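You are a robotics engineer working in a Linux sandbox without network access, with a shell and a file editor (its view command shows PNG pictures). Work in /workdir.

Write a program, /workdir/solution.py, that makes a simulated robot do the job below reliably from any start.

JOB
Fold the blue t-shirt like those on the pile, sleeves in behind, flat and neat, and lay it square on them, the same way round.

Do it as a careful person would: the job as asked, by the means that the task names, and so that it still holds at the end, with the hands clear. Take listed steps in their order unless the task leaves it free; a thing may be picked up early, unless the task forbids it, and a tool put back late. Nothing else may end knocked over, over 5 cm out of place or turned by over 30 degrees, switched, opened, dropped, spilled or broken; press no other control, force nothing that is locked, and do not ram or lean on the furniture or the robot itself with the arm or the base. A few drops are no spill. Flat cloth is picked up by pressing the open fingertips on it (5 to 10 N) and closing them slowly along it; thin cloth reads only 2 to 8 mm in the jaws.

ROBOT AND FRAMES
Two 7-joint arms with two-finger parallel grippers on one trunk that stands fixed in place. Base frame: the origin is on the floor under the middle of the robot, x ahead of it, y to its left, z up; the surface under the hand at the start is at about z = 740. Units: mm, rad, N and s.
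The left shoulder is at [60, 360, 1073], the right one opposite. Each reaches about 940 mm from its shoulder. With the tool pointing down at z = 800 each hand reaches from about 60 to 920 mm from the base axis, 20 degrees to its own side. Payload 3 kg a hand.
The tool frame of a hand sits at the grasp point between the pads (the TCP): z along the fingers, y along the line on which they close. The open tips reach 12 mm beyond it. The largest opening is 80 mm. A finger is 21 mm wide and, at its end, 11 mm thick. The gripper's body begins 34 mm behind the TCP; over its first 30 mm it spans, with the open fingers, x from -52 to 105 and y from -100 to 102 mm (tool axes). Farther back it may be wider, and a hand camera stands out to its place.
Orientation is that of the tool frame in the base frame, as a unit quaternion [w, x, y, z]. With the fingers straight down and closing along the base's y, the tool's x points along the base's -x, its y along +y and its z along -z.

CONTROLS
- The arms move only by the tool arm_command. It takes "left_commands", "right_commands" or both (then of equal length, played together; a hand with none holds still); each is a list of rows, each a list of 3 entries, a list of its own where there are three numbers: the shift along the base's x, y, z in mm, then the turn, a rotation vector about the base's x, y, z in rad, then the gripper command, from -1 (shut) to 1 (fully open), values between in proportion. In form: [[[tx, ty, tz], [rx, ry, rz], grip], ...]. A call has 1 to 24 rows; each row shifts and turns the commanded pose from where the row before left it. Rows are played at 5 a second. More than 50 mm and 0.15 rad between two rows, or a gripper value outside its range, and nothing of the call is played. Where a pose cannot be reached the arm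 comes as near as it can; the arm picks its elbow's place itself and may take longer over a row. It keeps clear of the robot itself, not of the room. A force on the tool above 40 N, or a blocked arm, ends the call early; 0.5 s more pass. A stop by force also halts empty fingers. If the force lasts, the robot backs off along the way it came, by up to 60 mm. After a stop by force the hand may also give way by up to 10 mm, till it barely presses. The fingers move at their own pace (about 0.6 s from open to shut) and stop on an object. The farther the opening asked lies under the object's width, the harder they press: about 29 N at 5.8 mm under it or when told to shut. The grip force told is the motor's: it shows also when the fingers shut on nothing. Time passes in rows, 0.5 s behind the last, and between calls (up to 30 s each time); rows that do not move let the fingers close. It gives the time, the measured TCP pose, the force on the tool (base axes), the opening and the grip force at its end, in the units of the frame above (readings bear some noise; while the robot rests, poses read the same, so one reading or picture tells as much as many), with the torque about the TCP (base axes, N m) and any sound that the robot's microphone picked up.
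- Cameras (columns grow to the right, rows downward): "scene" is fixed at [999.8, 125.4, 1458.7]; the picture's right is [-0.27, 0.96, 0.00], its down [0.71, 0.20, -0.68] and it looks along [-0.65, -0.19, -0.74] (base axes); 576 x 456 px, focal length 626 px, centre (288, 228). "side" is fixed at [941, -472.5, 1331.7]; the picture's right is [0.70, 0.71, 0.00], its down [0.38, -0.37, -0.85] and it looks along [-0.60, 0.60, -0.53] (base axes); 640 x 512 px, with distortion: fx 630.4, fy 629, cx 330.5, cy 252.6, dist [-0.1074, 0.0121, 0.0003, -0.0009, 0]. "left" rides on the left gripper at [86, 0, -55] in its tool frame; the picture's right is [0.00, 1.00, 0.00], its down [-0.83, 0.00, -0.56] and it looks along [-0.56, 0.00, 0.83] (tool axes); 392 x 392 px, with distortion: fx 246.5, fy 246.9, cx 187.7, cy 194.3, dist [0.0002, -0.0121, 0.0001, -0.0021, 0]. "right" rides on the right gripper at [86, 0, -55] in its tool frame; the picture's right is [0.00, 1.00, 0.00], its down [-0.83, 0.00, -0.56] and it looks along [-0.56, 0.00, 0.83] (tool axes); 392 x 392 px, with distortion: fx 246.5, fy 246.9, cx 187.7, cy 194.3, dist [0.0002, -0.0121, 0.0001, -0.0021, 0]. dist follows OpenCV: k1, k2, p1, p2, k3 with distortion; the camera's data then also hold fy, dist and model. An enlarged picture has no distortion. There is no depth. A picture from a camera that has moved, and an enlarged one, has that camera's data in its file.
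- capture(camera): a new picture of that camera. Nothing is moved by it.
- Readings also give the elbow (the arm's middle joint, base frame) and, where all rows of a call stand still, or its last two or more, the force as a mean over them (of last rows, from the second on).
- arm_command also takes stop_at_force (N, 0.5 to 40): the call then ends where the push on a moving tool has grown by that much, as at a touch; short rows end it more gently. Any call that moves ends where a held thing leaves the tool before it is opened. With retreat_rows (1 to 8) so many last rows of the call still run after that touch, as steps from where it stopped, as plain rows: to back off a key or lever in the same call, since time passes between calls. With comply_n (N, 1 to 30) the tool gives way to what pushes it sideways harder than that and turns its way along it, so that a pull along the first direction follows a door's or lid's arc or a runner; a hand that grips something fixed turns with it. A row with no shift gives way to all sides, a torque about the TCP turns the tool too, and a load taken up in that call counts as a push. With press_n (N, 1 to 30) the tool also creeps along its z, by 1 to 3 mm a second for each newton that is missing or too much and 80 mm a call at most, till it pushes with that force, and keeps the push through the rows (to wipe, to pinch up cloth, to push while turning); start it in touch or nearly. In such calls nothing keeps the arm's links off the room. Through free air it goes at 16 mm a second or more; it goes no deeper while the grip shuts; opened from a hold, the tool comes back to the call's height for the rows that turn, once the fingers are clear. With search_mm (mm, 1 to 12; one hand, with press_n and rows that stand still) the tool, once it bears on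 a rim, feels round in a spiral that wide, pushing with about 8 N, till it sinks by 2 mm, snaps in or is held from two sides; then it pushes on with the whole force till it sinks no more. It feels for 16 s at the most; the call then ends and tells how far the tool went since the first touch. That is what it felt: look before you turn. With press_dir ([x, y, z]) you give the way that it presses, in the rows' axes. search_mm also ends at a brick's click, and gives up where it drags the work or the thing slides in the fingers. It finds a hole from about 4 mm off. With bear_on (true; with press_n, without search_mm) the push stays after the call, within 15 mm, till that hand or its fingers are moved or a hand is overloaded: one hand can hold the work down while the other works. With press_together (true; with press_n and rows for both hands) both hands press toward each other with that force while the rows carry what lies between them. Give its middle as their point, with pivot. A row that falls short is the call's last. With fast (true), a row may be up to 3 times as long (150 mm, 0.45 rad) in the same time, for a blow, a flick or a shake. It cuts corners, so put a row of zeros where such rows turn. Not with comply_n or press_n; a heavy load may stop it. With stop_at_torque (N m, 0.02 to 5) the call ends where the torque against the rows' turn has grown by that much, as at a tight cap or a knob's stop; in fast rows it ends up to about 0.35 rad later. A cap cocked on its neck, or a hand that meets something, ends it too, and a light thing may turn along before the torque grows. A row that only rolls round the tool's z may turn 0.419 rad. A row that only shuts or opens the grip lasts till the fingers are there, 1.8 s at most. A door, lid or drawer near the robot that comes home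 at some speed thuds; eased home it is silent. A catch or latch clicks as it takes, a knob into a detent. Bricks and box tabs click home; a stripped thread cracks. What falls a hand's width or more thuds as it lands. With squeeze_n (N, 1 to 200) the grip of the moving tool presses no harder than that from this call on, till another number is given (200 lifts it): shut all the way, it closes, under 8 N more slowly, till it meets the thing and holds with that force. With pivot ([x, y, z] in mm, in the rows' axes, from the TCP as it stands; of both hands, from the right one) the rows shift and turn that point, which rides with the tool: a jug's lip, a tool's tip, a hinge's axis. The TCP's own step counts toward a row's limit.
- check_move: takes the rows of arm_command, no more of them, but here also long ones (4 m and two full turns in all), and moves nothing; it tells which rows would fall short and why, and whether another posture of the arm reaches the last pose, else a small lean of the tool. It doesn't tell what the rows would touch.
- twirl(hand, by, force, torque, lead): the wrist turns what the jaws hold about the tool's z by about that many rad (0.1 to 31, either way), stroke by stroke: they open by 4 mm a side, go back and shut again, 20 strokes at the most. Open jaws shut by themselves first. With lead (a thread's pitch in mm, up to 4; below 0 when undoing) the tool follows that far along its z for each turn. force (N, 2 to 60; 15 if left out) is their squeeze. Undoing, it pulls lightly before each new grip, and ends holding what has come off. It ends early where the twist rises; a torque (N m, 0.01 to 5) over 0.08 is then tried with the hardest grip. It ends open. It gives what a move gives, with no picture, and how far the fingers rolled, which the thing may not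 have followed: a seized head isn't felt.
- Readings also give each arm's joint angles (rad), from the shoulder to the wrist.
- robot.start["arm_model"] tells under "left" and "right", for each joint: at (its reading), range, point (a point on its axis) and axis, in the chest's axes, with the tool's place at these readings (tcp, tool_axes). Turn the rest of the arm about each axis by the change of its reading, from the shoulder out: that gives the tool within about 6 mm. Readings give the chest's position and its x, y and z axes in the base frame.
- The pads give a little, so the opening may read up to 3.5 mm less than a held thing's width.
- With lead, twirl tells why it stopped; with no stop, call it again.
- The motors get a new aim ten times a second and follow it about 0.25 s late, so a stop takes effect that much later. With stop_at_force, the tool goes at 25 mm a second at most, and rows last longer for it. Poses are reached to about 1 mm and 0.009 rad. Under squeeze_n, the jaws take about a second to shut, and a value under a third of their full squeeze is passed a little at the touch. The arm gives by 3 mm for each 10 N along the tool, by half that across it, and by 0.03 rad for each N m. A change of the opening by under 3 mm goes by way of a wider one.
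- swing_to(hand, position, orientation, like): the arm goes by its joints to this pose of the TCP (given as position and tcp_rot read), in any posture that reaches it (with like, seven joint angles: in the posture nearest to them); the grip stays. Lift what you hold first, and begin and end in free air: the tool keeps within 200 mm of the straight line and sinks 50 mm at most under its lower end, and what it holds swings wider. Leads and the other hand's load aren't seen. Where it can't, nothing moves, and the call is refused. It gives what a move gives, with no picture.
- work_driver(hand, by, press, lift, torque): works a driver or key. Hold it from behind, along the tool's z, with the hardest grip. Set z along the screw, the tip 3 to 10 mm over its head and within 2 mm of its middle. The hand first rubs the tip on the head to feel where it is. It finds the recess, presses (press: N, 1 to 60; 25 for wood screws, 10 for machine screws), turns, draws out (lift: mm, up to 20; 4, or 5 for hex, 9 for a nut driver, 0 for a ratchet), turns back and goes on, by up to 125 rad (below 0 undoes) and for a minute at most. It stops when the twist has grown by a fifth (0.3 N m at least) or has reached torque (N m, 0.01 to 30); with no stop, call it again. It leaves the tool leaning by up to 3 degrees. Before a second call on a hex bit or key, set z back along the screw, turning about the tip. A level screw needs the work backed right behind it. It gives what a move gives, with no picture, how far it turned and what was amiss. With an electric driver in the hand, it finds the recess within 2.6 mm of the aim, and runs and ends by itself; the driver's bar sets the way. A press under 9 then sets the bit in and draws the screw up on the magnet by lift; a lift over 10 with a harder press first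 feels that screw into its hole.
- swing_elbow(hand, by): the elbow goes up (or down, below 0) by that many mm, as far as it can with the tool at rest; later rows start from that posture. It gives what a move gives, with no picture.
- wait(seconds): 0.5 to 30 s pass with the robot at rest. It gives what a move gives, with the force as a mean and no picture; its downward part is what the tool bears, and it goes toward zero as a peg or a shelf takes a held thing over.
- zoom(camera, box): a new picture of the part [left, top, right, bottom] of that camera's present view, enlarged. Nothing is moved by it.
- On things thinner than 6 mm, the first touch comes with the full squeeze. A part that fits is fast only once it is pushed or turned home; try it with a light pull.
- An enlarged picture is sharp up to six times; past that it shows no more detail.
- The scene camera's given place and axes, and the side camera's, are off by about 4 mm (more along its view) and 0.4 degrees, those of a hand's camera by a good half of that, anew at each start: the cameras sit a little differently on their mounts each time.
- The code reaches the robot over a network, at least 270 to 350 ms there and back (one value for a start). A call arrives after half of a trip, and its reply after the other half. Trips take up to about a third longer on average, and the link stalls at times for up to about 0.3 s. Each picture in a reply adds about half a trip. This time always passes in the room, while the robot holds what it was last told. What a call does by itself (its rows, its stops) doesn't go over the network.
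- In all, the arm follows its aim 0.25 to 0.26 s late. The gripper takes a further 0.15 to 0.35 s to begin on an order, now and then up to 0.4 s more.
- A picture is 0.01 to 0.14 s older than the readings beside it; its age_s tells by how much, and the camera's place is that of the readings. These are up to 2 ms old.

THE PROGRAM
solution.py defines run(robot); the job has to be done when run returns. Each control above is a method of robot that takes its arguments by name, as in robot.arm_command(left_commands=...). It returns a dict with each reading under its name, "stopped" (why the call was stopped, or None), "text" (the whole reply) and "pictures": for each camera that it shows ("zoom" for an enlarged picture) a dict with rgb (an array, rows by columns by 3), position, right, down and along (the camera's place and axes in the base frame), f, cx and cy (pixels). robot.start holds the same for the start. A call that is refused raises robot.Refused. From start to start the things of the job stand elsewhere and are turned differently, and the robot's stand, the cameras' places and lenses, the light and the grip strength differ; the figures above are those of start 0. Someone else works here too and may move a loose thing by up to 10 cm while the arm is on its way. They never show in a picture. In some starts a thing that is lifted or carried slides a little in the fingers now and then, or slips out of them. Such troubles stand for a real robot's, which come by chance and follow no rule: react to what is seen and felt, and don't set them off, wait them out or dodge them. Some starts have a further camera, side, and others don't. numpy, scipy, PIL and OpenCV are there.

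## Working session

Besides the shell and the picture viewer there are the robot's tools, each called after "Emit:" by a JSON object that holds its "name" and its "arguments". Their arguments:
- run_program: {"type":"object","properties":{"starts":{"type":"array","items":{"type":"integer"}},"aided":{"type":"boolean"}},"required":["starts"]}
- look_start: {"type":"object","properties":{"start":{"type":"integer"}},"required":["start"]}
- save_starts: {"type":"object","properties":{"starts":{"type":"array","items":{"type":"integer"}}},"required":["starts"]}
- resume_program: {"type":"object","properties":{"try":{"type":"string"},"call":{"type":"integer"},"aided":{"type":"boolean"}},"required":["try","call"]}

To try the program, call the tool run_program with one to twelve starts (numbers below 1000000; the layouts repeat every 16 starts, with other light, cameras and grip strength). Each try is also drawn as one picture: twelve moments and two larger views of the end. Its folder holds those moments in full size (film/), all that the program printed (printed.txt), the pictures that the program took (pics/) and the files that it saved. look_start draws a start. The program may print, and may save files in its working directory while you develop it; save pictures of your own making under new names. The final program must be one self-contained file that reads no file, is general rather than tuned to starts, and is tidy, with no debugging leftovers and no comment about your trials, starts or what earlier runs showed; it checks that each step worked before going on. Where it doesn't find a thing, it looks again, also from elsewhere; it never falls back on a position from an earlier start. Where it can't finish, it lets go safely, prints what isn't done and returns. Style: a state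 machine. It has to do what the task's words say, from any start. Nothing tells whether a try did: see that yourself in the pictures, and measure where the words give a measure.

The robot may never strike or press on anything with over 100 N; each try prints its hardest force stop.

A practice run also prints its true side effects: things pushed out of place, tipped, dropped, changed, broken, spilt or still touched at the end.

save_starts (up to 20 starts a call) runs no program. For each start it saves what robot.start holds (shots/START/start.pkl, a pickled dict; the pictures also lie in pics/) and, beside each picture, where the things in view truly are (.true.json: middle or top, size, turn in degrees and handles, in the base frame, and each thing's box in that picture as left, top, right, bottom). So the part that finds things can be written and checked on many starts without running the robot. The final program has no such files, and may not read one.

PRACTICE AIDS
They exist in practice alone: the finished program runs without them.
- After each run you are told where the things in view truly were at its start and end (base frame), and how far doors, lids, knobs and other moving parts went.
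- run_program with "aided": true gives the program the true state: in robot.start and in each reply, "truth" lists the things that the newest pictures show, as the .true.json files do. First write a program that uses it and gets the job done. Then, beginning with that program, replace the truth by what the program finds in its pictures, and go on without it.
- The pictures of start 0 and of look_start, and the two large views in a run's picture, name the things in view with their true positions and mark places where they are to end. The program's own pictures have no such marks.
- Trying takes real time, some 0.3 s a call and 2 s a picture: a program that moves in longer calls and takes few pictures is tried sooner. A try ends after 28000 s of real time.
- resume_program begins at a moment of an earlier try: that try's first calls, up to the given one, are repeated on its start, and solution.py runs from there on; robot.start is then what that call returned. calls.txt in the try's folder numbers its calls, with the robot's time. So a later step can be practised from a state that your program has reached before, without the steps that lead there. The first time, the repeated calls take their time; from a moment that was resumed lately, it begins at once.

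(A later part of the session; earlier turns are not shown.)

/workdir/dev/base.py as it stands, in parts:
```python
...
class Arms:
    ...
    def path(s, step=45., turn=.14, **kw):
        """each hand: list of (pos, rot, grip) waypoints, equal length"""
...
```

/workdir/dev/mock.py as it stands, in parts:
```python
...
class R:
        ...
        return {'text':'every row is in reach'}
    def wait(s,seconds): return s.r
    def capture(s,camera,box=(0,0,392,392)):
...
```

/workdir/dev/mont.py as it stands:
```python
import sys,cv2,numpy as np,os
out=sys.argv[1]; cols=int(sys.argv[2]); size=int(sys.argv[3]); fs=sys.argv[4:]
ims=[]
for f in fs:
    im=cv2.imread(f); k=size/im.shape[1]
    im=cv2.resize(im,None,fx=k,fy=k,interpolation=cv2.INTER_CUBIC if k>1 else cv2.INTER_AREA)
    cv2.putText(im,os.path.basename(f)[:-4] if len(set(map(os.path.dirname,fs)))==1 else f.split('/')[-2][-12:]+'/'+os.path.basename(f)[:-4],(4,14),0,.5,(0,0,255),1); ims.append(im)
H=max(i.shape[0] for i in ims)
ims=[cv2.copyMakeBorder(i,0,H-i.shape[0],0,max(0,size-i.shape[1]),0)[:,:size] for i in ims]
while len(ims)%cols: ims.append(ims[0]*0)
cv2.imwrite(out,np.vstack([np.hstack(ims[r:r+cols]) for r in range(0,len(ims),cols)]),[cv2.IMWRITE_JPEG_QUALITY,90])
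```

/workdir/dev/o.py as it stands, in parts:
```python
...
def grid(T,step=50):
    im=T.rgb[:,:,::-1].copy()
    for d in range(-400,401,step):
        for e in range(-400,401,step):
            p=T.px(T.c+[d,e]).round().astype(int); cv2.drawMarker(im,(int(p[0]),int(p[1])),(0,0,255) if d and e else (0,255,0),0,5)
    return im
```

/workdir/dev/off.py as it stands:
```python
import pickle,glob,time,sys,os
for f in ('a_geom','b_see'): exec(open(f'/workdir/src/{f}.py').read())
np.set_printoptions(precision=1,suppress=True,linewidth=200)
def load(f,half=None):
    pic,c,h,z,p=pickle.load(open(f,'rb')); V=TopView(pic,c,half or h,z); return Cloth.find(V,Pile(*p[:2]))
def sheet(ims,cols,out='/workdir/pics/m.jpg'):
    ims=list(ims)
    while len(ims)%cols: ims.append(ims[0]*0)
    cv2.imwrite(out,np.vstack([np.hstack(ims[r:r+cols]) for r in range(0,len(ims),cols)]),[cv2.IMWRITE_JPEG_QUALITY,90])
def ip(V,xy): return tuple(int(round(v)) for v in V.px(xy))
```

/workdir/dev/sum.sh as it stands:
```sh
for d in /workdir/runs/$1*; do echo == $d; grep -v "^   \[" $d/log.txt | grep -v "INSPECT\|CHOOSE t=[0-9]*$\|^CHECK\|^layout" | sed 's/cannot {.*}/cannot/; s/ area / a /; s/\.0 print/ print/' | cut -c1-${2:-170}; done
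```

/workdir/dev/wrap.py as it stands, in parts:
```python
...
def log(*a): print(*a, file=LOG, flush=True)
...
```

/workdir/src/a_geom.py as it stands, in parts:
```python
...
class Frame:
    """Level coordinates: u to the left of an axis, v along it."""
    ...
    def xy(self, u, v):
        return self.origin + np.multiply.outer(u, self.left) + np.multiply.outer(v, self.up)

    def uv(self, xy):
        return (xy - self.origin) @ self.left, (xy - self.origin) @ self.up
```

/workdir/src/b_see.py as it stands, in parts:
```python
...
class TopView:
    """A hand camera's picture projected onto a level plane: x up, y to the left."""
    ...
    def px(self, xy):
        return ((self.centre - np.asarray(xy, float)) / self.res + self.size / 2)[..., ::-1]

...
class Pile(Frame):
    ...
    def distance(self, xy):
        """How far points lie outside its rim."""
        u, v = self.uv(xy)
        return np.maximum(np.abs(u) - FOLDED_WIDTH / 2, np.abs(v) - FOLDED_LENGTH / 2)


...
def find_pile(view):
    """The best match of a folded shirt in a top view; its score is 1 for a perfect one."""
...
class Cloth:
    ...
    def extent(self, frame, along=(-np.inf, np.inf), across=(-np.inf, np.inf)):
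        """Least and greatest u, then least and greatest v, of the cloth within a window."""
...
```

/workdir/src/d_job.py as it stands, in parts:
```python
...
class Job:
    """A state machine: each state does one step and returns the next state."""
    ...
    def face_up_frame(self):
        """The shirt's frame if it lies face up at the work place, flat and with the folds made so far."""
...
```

```bash
cd /workdir; python3 - <<'E'
s=open('dev/mock.py').read()
s=s.replace("    def wait(s","    def swing_to(s,hand,position,orientation,like):\n        s.r=dict(s.r,stopped=None); s.r[hand+'_position']=position; s.r[hand+'_tcp_rot']=orientation; return s.r\n    def wait(s")
open('dev/mock.py','w').write(s)
E
python3 dev/mock.py up 2>&1 | tail -70
cat > dev/t10.py <<'E'
exec(open('/workdir/dev/off.py').read())
for f in ('c_arms','d_job'): exec(open(f'/workdir/src/{f}.py').read())
for d in sorted(glob.glob('runs/016_*')+glob.glob('runs/018_*')):
    for f in sorted(glob.glob(d+'/p*_look.pkl'))[4:]:
        c=load(f); J=Job.__new__(Job); J.cloth=c; J.near=c.middle[0]-150; J.centre_y=c.middle[1]; J.frame=None; out=[]
        for J.folds in range(3): out.append(J.face_up_frame())
        k=[i for i,o in enumerate(out) if o]
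        print(f,int(c.area),k,k and (c.extent(out[k[0]]),round(out[k[0]].yaw,1)))
    for f in sorted(glob.glob(d+'/p*_packet.pkl')):
        pic=pickle.load(open(f,'rb')); ctr=pic['position'][:2]+pic['along'][:2]/-pic['along'][2]*350
        V=TopView(pic,ctr,240,794); P=find_pile(V); print(f,round(P.score,2),P.origin,round(P.yaw,1),np.sum(V.blue&(P.distance(V.grid)>22)))
E
python3 dev/t10.py
```

```text
SURVEY t=0
   p01_look area 30613.0 print 0.0 mid [637.8 -52.4]
layout 1 None
CHOOSE t=5 311.13630215903595 421.13630215903595 911.136302159036 0.0 [ 521.1 -525.8] 8.225337718213629
HANG t=5
INSPECT t=19
   p02_look area 52115.0 print 0.0 mid [500.7  70.7]
CHOOSE t=21
SPREAD t=21
INSPECT t=37
   p03_look area 96614.0 print 0.0 mid [445.1  42. ]
CHOOSE t=41
SPREAD t=41
INSPECT t=57
   p04_look area 103961.0 print 697.0 mid [473.7  35.4]
CHOOSE t=60
HANG t=60
INSPECT t=74
   p05_look area 140511.0 print 6617.0 mid [569.1   0.4]
CHOOSE t=76
   folds 0 ok ball [624.  -0.] -0.2 frame (array([624. ,   0.3]), np.float64(0.0)) ext [-224.1  224.9 -268.1  148.9] mid [-219.1  218.9]
FOLD_SIDE t=76
INSPECT t=91
   p06_look area 107822.0 print 6610.0 mid [566.7 -41.2]
CHOOSE t=93
   folds 1 ok ball [624.    0.1] -0.1 frame (array([624. ,   0.1]), np.float64(-0.6)) ext [-225.5   89.4 -267.9  149.8] mid [-218.6   89.2]
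FOLD_SIDE t=93
INSPECT t=107
   p07_look area 74560.0 print 6580.0 mid [563.2   0.5]
CHOOSE t=109
   folds 2 ok ball [624.  -0.] -0.1 frame (array([624. ,   0.5]), np.float64(0.0)) ext [ -89.    89.  -268.6  150.4] mid [-89.  89.]
PLAN_PILE t=109
   pile [ 524.7 -535.9] 8.3 0.78 true []
FETCH_PILE t=111
   pile [ 523.4 -526.7] 8.2 0.78 true []
FETCH_PILE t=123
   pile [ 523.4 -526.7] 8.2 0.78 true []
FETCH_PILE t=134
   pile [ 523.4 -526.7] 8.2 0.78 true []
FETCH_PILE t=145
   pile [ 523.4 -526.7] 8.2 0.78 true []
FETCH_PILE t=156
   pile [ 523.4 -526.7] 8.2 0.78 true []
FETCH_PILE t=167
FOLD_HALF t=167
   SWING left [562.   63.5 940. ] 168.90000000000003 [ 0.3  0.1  0.1  1.9 -0.   1.1  0.4] None
CHECK_STACK t=184
   p08_packet score 0.7 off [-9.2 -4.9] -0.1 astray 0
RETURN_PILE t=188

runs/016_start0/p05_look.pkl 49571 [] []
runs/016_start0/p06_look.pkl 106316 [] []
runs/016_start0/p07_look.pkl 86123 [] []
runs/016_start0/p08_look.pkl 99998 [] []
runs/016_start0/p09_look.pkl 128050 [] []
runs/016_start0/p10_look.pkl 113660 [] []
runs/016_start0/p11_look.pkl 56928 [] []
runs/016_start0/p12_look.pkl 67111 [] []
runs/016_start0/p13_look.pkl 55090 [] []
runs/016_start0/p14_look.pkl 85498 [] []
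runs/016_start0/p15_look.pkl 104157 [] []
runs/016_start1/p05_look.pkl 128706 [0] (array([-210.8,  231.7, -226.8,  157. ]), np.float64(-0.9))
runs/016_start1/p06_look.pkl 131454 [0] (array([-209.8,  234.1, -239.9,  157.1]), np.float64(-2.7))
runs/016_start1/p07_look.pkl 114683 [] []
runs/016_start1/p08_look.pkl 57020 [] []
runs/016_start1/p09_look.pkl 96921 [] []
runs/016_start1/p10_look.pkl 102560 [] []
runs/016_start1/p11_look.pkl 120327 [] []
runs/016_start1/p13_look.pkl 95369 [] []
runs/016_start1/p15_look.pkl 65127 [] []
runs/016_start1/p17_look.pkl 37522 [] []
runs/016_start3/p05_look.pkl 131586 [0] (array([-228.4,  232.9, -232.7,  155.4]), np.float64(-5.7))
runs/016_start3/p06_look.pkl 143976 [0] (array([-229.1,  231.2, -271.3,  155. ]), np.float64(-5.1))
runs/016_start3/p08_look.pkl 107398 [1] (array([-228.7,   92.1, -268.9,  153.4]), np.float64(-6.6))
runs/016_start3/p10_look.pkl 75350 [2] (array([ -91.7,   90.9, -268.9,  153.4]), np.float64(-5.4))
runs/016_start7/p05_look.pkl 122855 [0] (array([-226.8,  218.4, -222.5,  149.9]), np.float64(0.4))
runs/016_start7/p06_look.pkl 124030 [0] (array([-227.9,  217. , -227.4,  150.9]), np.float64(5.3))
runs/016_start7/p07_look.pkl 38737 [] []
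runs/016_start7/p08_look.pkl 102581 [] []
runs/016_start7/p09_look.pkl 101115 [] []
runs/016_start7/p10_look.pkl 130936 [] []
runs/016_start7/p11_look.pkl 144747 [] []
runs/016_start7/p13_look.pkl 105497 [] []
runs/016_start7/p15_look.pkl 71277 [] []
runs/018_start0/p05_look.pkl 125271 [0] (array([-205.6,  234.1, -225.5,  156.1]), np.float64(-2.6))
runs/018_start0/p06_look.pkl 137815 [0] (array([-214. ,  231.7, -257.8,  157.6]), np.float64(-2.4))
runs/018_start0/p08_look.pkl 99578 [1] (array([-219.8,   80.9, -264.9,  149.9]), np.float64(-2.8))
runs/018_start0/p10_look.pkl 69744 [2] (array([ -85.3,   83.8, -270.1,  149.2]), np.float64(-3.6))
runs/018_start0/p12_packet.pkl 0.68 [ 621.  -413.8] -2.1 10370
runs/018_start0/p13_packet.pkl 0.74 [ 631.4 -418.5] -3.9 4808
runs/018_start1/p05_look.pkl 132425 [0] (array([-228.3,  235.6, -238.7,  154. ]), np.float64(-2.4))
runs/018_start1/p06_look.pkl 129800 [0] (array([-229.7,  236. , -226.2,  158.6]), np.float64(3.1))
runs/018_start1/p08_look.pkl 97603 [1] (array([-236.7,   77.7, -245.9,  154.6]), np.float64(2.8))
runs/018_start1/p10_look.pkl 61071 [] []
runs/018_start1/p11_look.pkl 61428 [] []
runs/018_start1/p12_look.pkl 49211 [] []
runs/018_start1/p13_look.pkl 75780 [] []
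runs/018_start1/p14_look.pkl 124300 [0] (array([-220.3,  226. , -222.6,  157.3]), np.float64(-2.3))
runs/018_start1/p15_look.pkl 135974 [0] (array([-223.6,  221.9, -261.1,  157.9]), np.float64(-0.5))
runs/018_start1/p17_look.pkl 100707 [1] (array([-227.6,   83. , -266. ,  154.8]), np.float64(-0.8))
runs/018_start1/p19_look.pkl 65188 [2] (array([ -84.1,   77.8, -267.8,  154. ]), np.float64(0.1))
runs/018_start1/p21_packet.pkl 0.57 [ 520.1 -456.3] -5.3 7148
runs/018_start12/p05_look.pkl 121648 [0] (array([-189.7,  214.2, -227.2,  153.7]), np.float64(0.2))
runs/018_start12/p06_look.pkl 134825 [0] (array([-188.1,  217.6, -265.8,  155.3]), np.float64(-0.9))
runs/018_start12/p08_look.pkl 100108 [1] (array([-196.4,   88. , -274.5,  151.7]), np.float64(-0.7))
runs/018_start12/p10_look.pkl 74132 [2] (array([ -88.8,   87.9, -273.5,  151.1]), np.float64(-0.8))
runs/018_start12/p12_packet.pkl 0.67 [ 623.9 -527.2] 1.2 15661
runs/018_start12/p13_packet.pkl 0.68 [ 638.8 -520.7] -1.4 4586
runs/018_start12/p14_packet.pkl 0.68 [ 634.3 -529.7] 9.2 4643
runs/018_start3/p05_look.pkl 126882 [0] (array([-225.8,  215.6, -237.3,  153.9]), np.float64(-4.2))
runs/018_start3/p06_look.pkl 137895 [0] (array([-225.1,  215. , -272.1,  153.6]), np.float64(-4.3))
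runs/018_start3/p08_look.pkl 101553 [1] (array([-223.3,   81.7, -278.5,  152.2]), np.float64(-6.2))
runs/018_start3/p10_look.pkl 70835 [2] (array([ -84.3,   84.4, -279.4,  150.5]), np.float64(-5.0))
runs/018_start3/p12_packet.pkl 0.76 [ 437.3 -404.4] -11.1 0
runs/018_start3/p13_packet.pkl 0.6 [ 429.6 -443.7] -15.0 1746
runs/018_start3/p14_packet.pkl 0.74 [ 431.2 -417.1] -0.9 1041
```

Emit:
{"name": "run_program", "arguments": {"starts": [0,2,12,15], "aided": true}}

```text
start 0: the program ran to its end; ended at 294 s after 137 calls; force stops 0; side effects: none; picture: runs/022_start0/film.png
truly, at the start (base frame, mm): blue t-shirt middle [639.0, -4.0, 762.0]; folded blue t-shirt middle [638.0, -418.0, 771.0], turned -99.0 degrees; folded blue t-shirt middle [647.0, -421.0, 750.0], turned -101.0 degrees
truly, at the end (base frame, mm): blue t-shirt middle [625.0, -424.0, 797.0]; folded blue t-shirt middle [627.0, -418.0, 771.0], turned -101.0 degrees; folded blue t-shirt middle [632.0, -426.0, 750.0], turned -102.0 degrees

start 2: the program ran to its end; ended at 282 s after 123 calls; force stops 0; side effects: none; picture: runs/022_start2/film.png
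truly, at the start (base frame, mm): blue t-shirt middle [655.0, 26.0, 762.0]; folded blue t-shirt middle [634.0, -333.0, 771.0], turned -112.0 degrees; folded blue t-shirt middle [643.0, -329.0, 750.0], turned -115.0 degrees
truly, at the end (base frame, mm): blue t-shirt middle [620.0, -342.0, 796.0]; folded blue t-shirt middle [621.0, -334.0, 771.0], turned -110.0 degrees; folded blue t-shirt middle [628.0, -330.0, 750.0], turned -112.0 degrees

start 12: the program ran to its end; ended at 452 s after 196 calls; force stops 0; side effects: none; picture: runs/022_start12/film.png
truly, at the start (base frame, mm): blue t-shirt middle [602.0, -151.0, 762.0]; folded blue t-shirt middle [642.0, -536.0, 771.0], turned -88.0 degrees; folded blue t-shirt middle [652.0, -531.0, 750.0], turned -90.0 degrees
truly, at the end (base frame, mm): blue t-shirt middle [638.0, -538.0, 797.0]; folded blue t-shirt middle [650.0, -534.0, 771.0], turned -90.0 degrees; folded blue t-shirt middle [661.0, -534.0, 750.0], turned -91.0 degrees

start 15: the program ran to its end; ended at 282 s after 129 calls; force stops 0; side effects: none; picture: runs/022_start15/film.png
truly, at the start (base frame, mm): blue t-shirt middle [563.0, 96.0, 762.0]; folded blue t-shirt middle [538.0, -277.0, 771.0], turned -101.0 degrees; folded blue t-shirt middle [548.0, -280.0, 750.0], turned -103.0 degrees
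truly, at the end (base frame, mm): blue t-shirt middle [534.0, -278.0, 796.0]; folded blue t-shirt middle [536.0, -277.0, 771.0], turned -101.0 degrees; folded blue t-shirt middle [546.0, -279.0, 750.0], turned -103.0 degrees
```

```bash
cd /workdir; sh dev/sum.sh 022 210 | grep -v SWING | sed 's/array//g; s/np.float64//g'
```

```text
== /workdir/runs/022_start0
SURVEY t=0
   p01_look a 30382 print 0.0 mid [632.5  -1.2]
CHOOSE t=9 416.4920198215716 486.4920198215716 930.0143676974536 0.0 [ 630.5 -420.1] -8.84807302861045
HANG t=9
   p02_look a 45880 print 0.0 mid [608.   76.2]
SPREAD t=32
   p03_look a 107285 print 5760.0 mid [597.4 -10.4]
   folds 0 REJECTED ball [586.7 -18.7] 28.0 frame None ext [-169.4  242.1 -200.6  246.7] mid [-171.2  245.4]
SPREAD t=52
   p04_look a 104111 print 0.0 mid [593.6  -2.7]
LAY_BY_HEM t=78
   p05_look a 130484 print 5914.0 mid [651.7 -12.8]
   folds 0 ok ball [685.1 -13.4] 0.3 frame (([685.1, -14. ]), (-1.2)) ext [-231.3  232.3 -231.3  154.6] mid [-218.   230.3]
UNROLL t=103
   p06_look a 141847 print 5944.0 mid [624.2 -16. ]
   folds 0 ok ball [672.  -19.9] -2.0 frame (([672. , -19.1]), (-3.0)) ext [-232.   233.3 -264.   154.7] mid [-219.   228.1]
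DRAW_UP t=114
   p07_look a 140924 print 5906.0 mid [659.4 -18.5]
   folds 0 ok ball [714.4 -19.1] -1.1 frame (([714.4, -19.7]), (-2.8)) ext [-227.1  219.1 -271.3  153.4] mid [-214.9  211.5]
FOLD_SIDE t=131
   p08_look a 105992 print 5659.0 mid [656.9 -45.6]
   folds 1 ok ball [717.6  -2.9] -6.1 frame (([717.6,  -2.9]), (-4.9)) ext [-235.3   79.3 -275.2  152.1] mid [-224.4   78.2]
FOLD_SIDE t=157
   p09_look a 72590 print 6123.0 mid [650.6 -20.3]
   folds 2 ok ball [713.2 -16.9] -2.2 frame (([713. , -22.8]), (-2.2)) ext [ -88.9   88.3 -278.6  148.8] mid [-86.   85.6]
PLAN_PILE t=181
   pile [ 632.8 -420.5] -8.8 0.79 true [([638.0, -418.0, 771.0], -9.0), ([647.0, -421.0, 750.0], -11.0)]
FETCH_PILE t=186
   pile [ 642.1 -366.2] -7.4 0.79 true [([647.0, -364.0, 771.0], -7.0), ([657.0, -372.0, 750.0], -8.0)]
FETCH_PILE t=202
   pile [ 551.9 -352.6] -9.1 0.79 true [([557.0, -350.0, 771.0], -9.0), ([566.0, -359.0, 750.0], -9.0)]
FETCH_PILE t=217
FOLD_HALF t=217
   p10_packet score 0.72 off [-2.9  4.6] -3.4 astray 0
RETURN_PILE t=246
   p11_packet score 0.72 off [-3.9  1.9] -2.0 astray 0
   pile [ 642.4 -370.5] -10.7 0.72 true [([634.0, -366.0, 771.0], -10.0), ([640.0, -376.0, 750.0], -10.0)]
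RETURN_PILE t=270
   p12_packet score 0.72 off [-5.8 -0.6] -4.8 astray 0
   pile [ 633.2 -426.4] -13.6 0.72 true [([627.0, -418.0, 771.0], -11.0), ([632.0, -426.0, 750.0], -12.0)]
RETURN_PILE t=284
== /workdir/runs/022_start12
SURVEY t=0
   p01_look a 29299 print 0.0 mid [ 591.6 -148.1]
CHOOSE t=11 314.8679564688259 424.8679564688259 904.067956468826 0.0 [ 632.9 -530.4] 2.8739263667935724
HANG t=11
   p02_look a 43984 print 0.0 mid [513.8  74.8]
SPREAD t=39
   p03_look a 58556 print 236.0 mid [467.  -34.9]
HANG t=62
   p04_look a 41987 print 0.0 mid [488.  150.8]
SPREAD t=86
   p05_look a 58337 print 0.0 mid [475.   16.3]
HANG t=110
   p06_look a 53272 print 0.0 mid [474.  64.]
SPREAD t=135
   p07_look a 61086 print 0.0 mid [451.8 -20. ]
HANG t=163
   p08_look a 54639 print 0.0 mid [483.9  61. ]
SPREAD t=184
   p09_look a 103514 print 5764.0 mid [487.6   6.5]
SPREAD t=209
   p10_look a 101976 print 0.0 mid [527.4   0.2]
LAY_BY_HEM t=236
   p11_look a 121422 print 5771.0 mid [583.9   2.4]
   folds 0 ok ball [618.3  17.1] -0.9 frame (([618.2,  11.1]), (-0.9)) ext [-229.9  185.9 -222.2  155.9] mid [-220.9  190. ]
UNROLL t=259
   p12_look a 136561 print 5839.0 mid [528.6   3. ]
   folds 0 ok ball [578.8  13.8] -2.5 frame (([578.6,   7.7]), (-1.2)) ext [-230.7  198.3 -260.7  157.5] mid [-222.   204.1]
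DRAW_UP t=275
   p13_look a 135896 print 5797.0 mid [557.7   7.2]
   folds 0 ok ball [610.9  19.6] -1.3 frame (([610.8,  13.9]), (-0.2)) ext [-227.3  187.6 -263.5  156.7] mid [-218.4  193.6]
FOLD_SIDE t=296
   p14_look a 106458 print 5957.0 mid [564.5  -8. ]
   folds 1 ok ball [616.5  41.6] -3.1 frame (([616.5,  41.6]), (-0.1)) ext [-240.    80.1 -268.   154.9] mid [-236.   80.]
FOLD_SIDE t=324
   p15_look a 66381 print 5549.0 mid [556.4   9.5]
   folds 2 ok ball [621.9  10.7] -4.7 frame (([621.6,   7.6]), (-2.1)) ext [ -83.5   80.3 -272.3  151.7] mid [-78.   78.5]
PLAN_PILE t=345
   pile [ 635.2 -534.5] 2.1 0.82 true [([642.0, -536.0, 771.0], 2.0), ([652.0, -531.0, 750.0], 0.0)]
FETCH_PILE t=350
   pile [ 633.6 -387.4] 3.9 0.81 true [([640.0, -389.0, 771.0], 4.0), ([653.0, -386.0, 750.0], 4.0)]
FETCH_PILE t=370
   pile [ 633.7 -273.5] 3.2 0.81 true [([640.0, -275.0, 771.0], 3.0), ([653.0, -272.0, 750.0], 3.0)]
FETCH_PILE t=388
FOLD_HALF t=388
   p16_packet score 0.8 off [ 0.4 -0. ] 0.7 astray 0
RETURN_PILE t=419
   p17_packet score 0.8 off [-4.1  0.8] -2.1 astray 0
   pile [ 644.1 -538.3] -0.0 0.8 true [([650.0, -534.0, 771.0], 0.0), ([661.0, -534.0, 750.0], -1.0)]
RETURN_PILE t=443
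== /workdir/runs/022_start15
SURVEY t=0
   p01_look a 29605 print 0.0 mid [552.8  99. ]
CHOOSE t=12 313.5449246252615 423.5449246252615 888.9420395871889 127.46124963472661 [ 531.5 -275.3] -11.290349862011798
HANG t=12
   p02_look a 40312 print 0.0 mid [505.7 205.2]
SPREAD t=38
   p03_look a 103999 print 5927.0 mid [537.9 112.9]
   folds 0 REJECTED ball [525.3 108.3] 29.1 frame None ext [-168.8  240.  -201.8  246.7] mid [-170.9  243.4]
SPREAD t=61
   p04_look a 104064 print 0.0 mid [524.  176.9]
LAY_BY_HEM t=83
   p05_look a 130176 print 5838.0 mid [592.3 134.5]
   folds 0 ok ball [627.1 131.4] 1.7 frame (([627.2, 130.1]), (-2.1)) ext [-223.5  234.7 -232.8  153.9] mid [-213.   235.3]
UNROLL t=106
   p06_look a 135323 print 6059.0 mid [519.8 127.1]
   folds 0 ok ball [554.8 119. ] -3.9 frame (([554.7, 117. ]), (-7.7)) ext [-224.4  242.6 -243.1  157.6] mid [-209.   244.4]
DRAW_UP t=122
   p07_look a 130966 print 5868.0 mid [568.3 125.1]
   folds 0 ok ball [608.  119.3] -4.2 frame (([607.6, 114.7]), (-8.5)) ext [-217.1  229.5 -245.6  153.2] mid [-202.8  227.3]
UNROLL t=138
   p08_look a 140863 print 5971.0 mid [524.5 132. ]
   folds 0 ok ball [571.7 120.9] -5.2 frame (([571.5, 118.5]), (-8.6)) ext [-219.   238.9 -271.9  154.8] mid [-203.4  239.7]
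DRAW_UP t=154
   p09_look a 141670 print 5695.0 mid [556.1 121.5]
   folds 0 ok ball [608.3 108. ] -7.7 frame (([608. , 105.7]), (-10.5)) ext [-209.6  238.  -272.6  153.5] mid [-195.8  240.6]
FOLD_SIDE t=176
   p10_look a 104887 print 5432.0 mid [552.5 103.2]
   folds 1 ok ball [616.4 136.6] -5.9 frame (([616.4, 136.6]), (-12.1)) ext [-223.2   84.4 -277.9  153.1] mid [-207.7   78.3]
FOLD_SIDE t=205
   p11_look a 67351 print 5839.0 mid [548.  108.3]
   folds 2 ok ball [613.3 103.9] -8.2 frame (([612.1,  95.3]), (-11.4)) ext [ -81.2   79.  -281.4  151.9] mid [-77.5  78.7]
PLAN_PILE t=235
   pile [ 532.3 -273.4] -10.8 0.83 true [([538.0, -277.0, 771.0], -11.0), ([548.0, -280.0, 750.0], -13.0)]
FOLD_HALF t=239
   p12_packet score 0.73 off [4.1 5.3] 0.6 astray 154
== /workdir/runs/022_start2
SURVEY t=0
   p01_look a 30520 print 0.0 mid [646.8  26.2]
CHOOSE t=12 364.7738139898246 459.26839323346644 904.2683932334664 87.04524939305273 [ 622.8 -331.7] -22.927754278689704
HANG t=12
   p02_look a 51717 print 0.0 mid [565.7 166.2]
   folds 0 REJECTED ball [581.8 -31. ] 33.6 frame None ext [-19.7 373.6 -43.3 221.4] mid [ 31.9 240. ]
SPREAD t=37
   p03_look a 104664 print 5934.0 mid [548.5  56.1]
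   folds 0 REJECTED ball [535.1  52. ] 30.2 frame None ext [-169.   231.  -212.2  244.4] mid [-171.3  233.4]
SPREAD t=64
   p04_look a 104401 print 0.0 mid [568.1 100.7]
LAY_BY_HEM t=90
   p05_look a 126886 print 5793.0 mid [622.2  77.1]
   folds 0 ok ball [653.2  74.6] -0.0 frame (([653.2,  73.7]), (-1.4)) ext [-223.5  232.6 -224.6  154.4] mid [-215.2  228.1]
UNROLL t=113
   p06_look a 142943 print 5817.0 mid [576.3  71.3]
   folds 0 ok ball [626.5  68.7] -0.8 frame (([626.5,  68.6]), (-2.1)) ext [-227.5  233.7 -266.7  155.4] mid [-217.8  227.7]
DRAW_UP t=128
   p07_look a 140582 print 5654.0 mid [608.3  73.9]
   folds 0 ok ball [663.5  72.9] 0.3 frame (([663.5,  73.2]), (-1.2)) ext [-224.4  221.8 -269.9  152.8] mid [-216.6  212.5]
FOLD_SIDE t=145
   p08_look a 108754 print 5488.0 mid [609.5  57.3]
   folds 1 ok ball [666.3 100.6] 1.1 frame (([666.3, 100.6]), (-0.8)) ext [-229.2   86.9 -272.   152.7] mid [-215.6   86.1]
FOLD_SIDE t=170
   p09_look a 75959 print 5706.0 mid [606.   70.9]
   folds 2 ok ball [663.1  71.9] 2.0 frame (([663.1,  71.2]), (0.3)) ext [ -93.1   90.8 -273.6  154.5] mid [-89.8  90.2]
PLAN_PILE t=197
   pile [ 627.5 -331.3] -22.2 0.78 true [([634.0, -333.0, 771.0], -22.0), ([643.0, -329.0, 750.0], -25.0)]
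FETCH_PILE t=201
   pile [ 525.8 -290.8] -20.1 0.78 true [([533.0, -292.0, 771.0], -20.0), ([541.0, -289.0, 750.0], -23.0)]
FETCH_PILE t=218
FOLD_HALF t=218
   p10_packet score 0.69 off [2.2 7.7] 2.8 astray 367
RETURN_PILE t=246
   p11_packet score 0.7 off [-2.8  3.1] 4.7 astray 355
   pile [ 629. -336.] -17.5 0.7 true [([621.0, -334.0, 771.0], -20.0), ([628.0, -330.0, 750.0], -22.0)]
RETURN_PILE t=266
```

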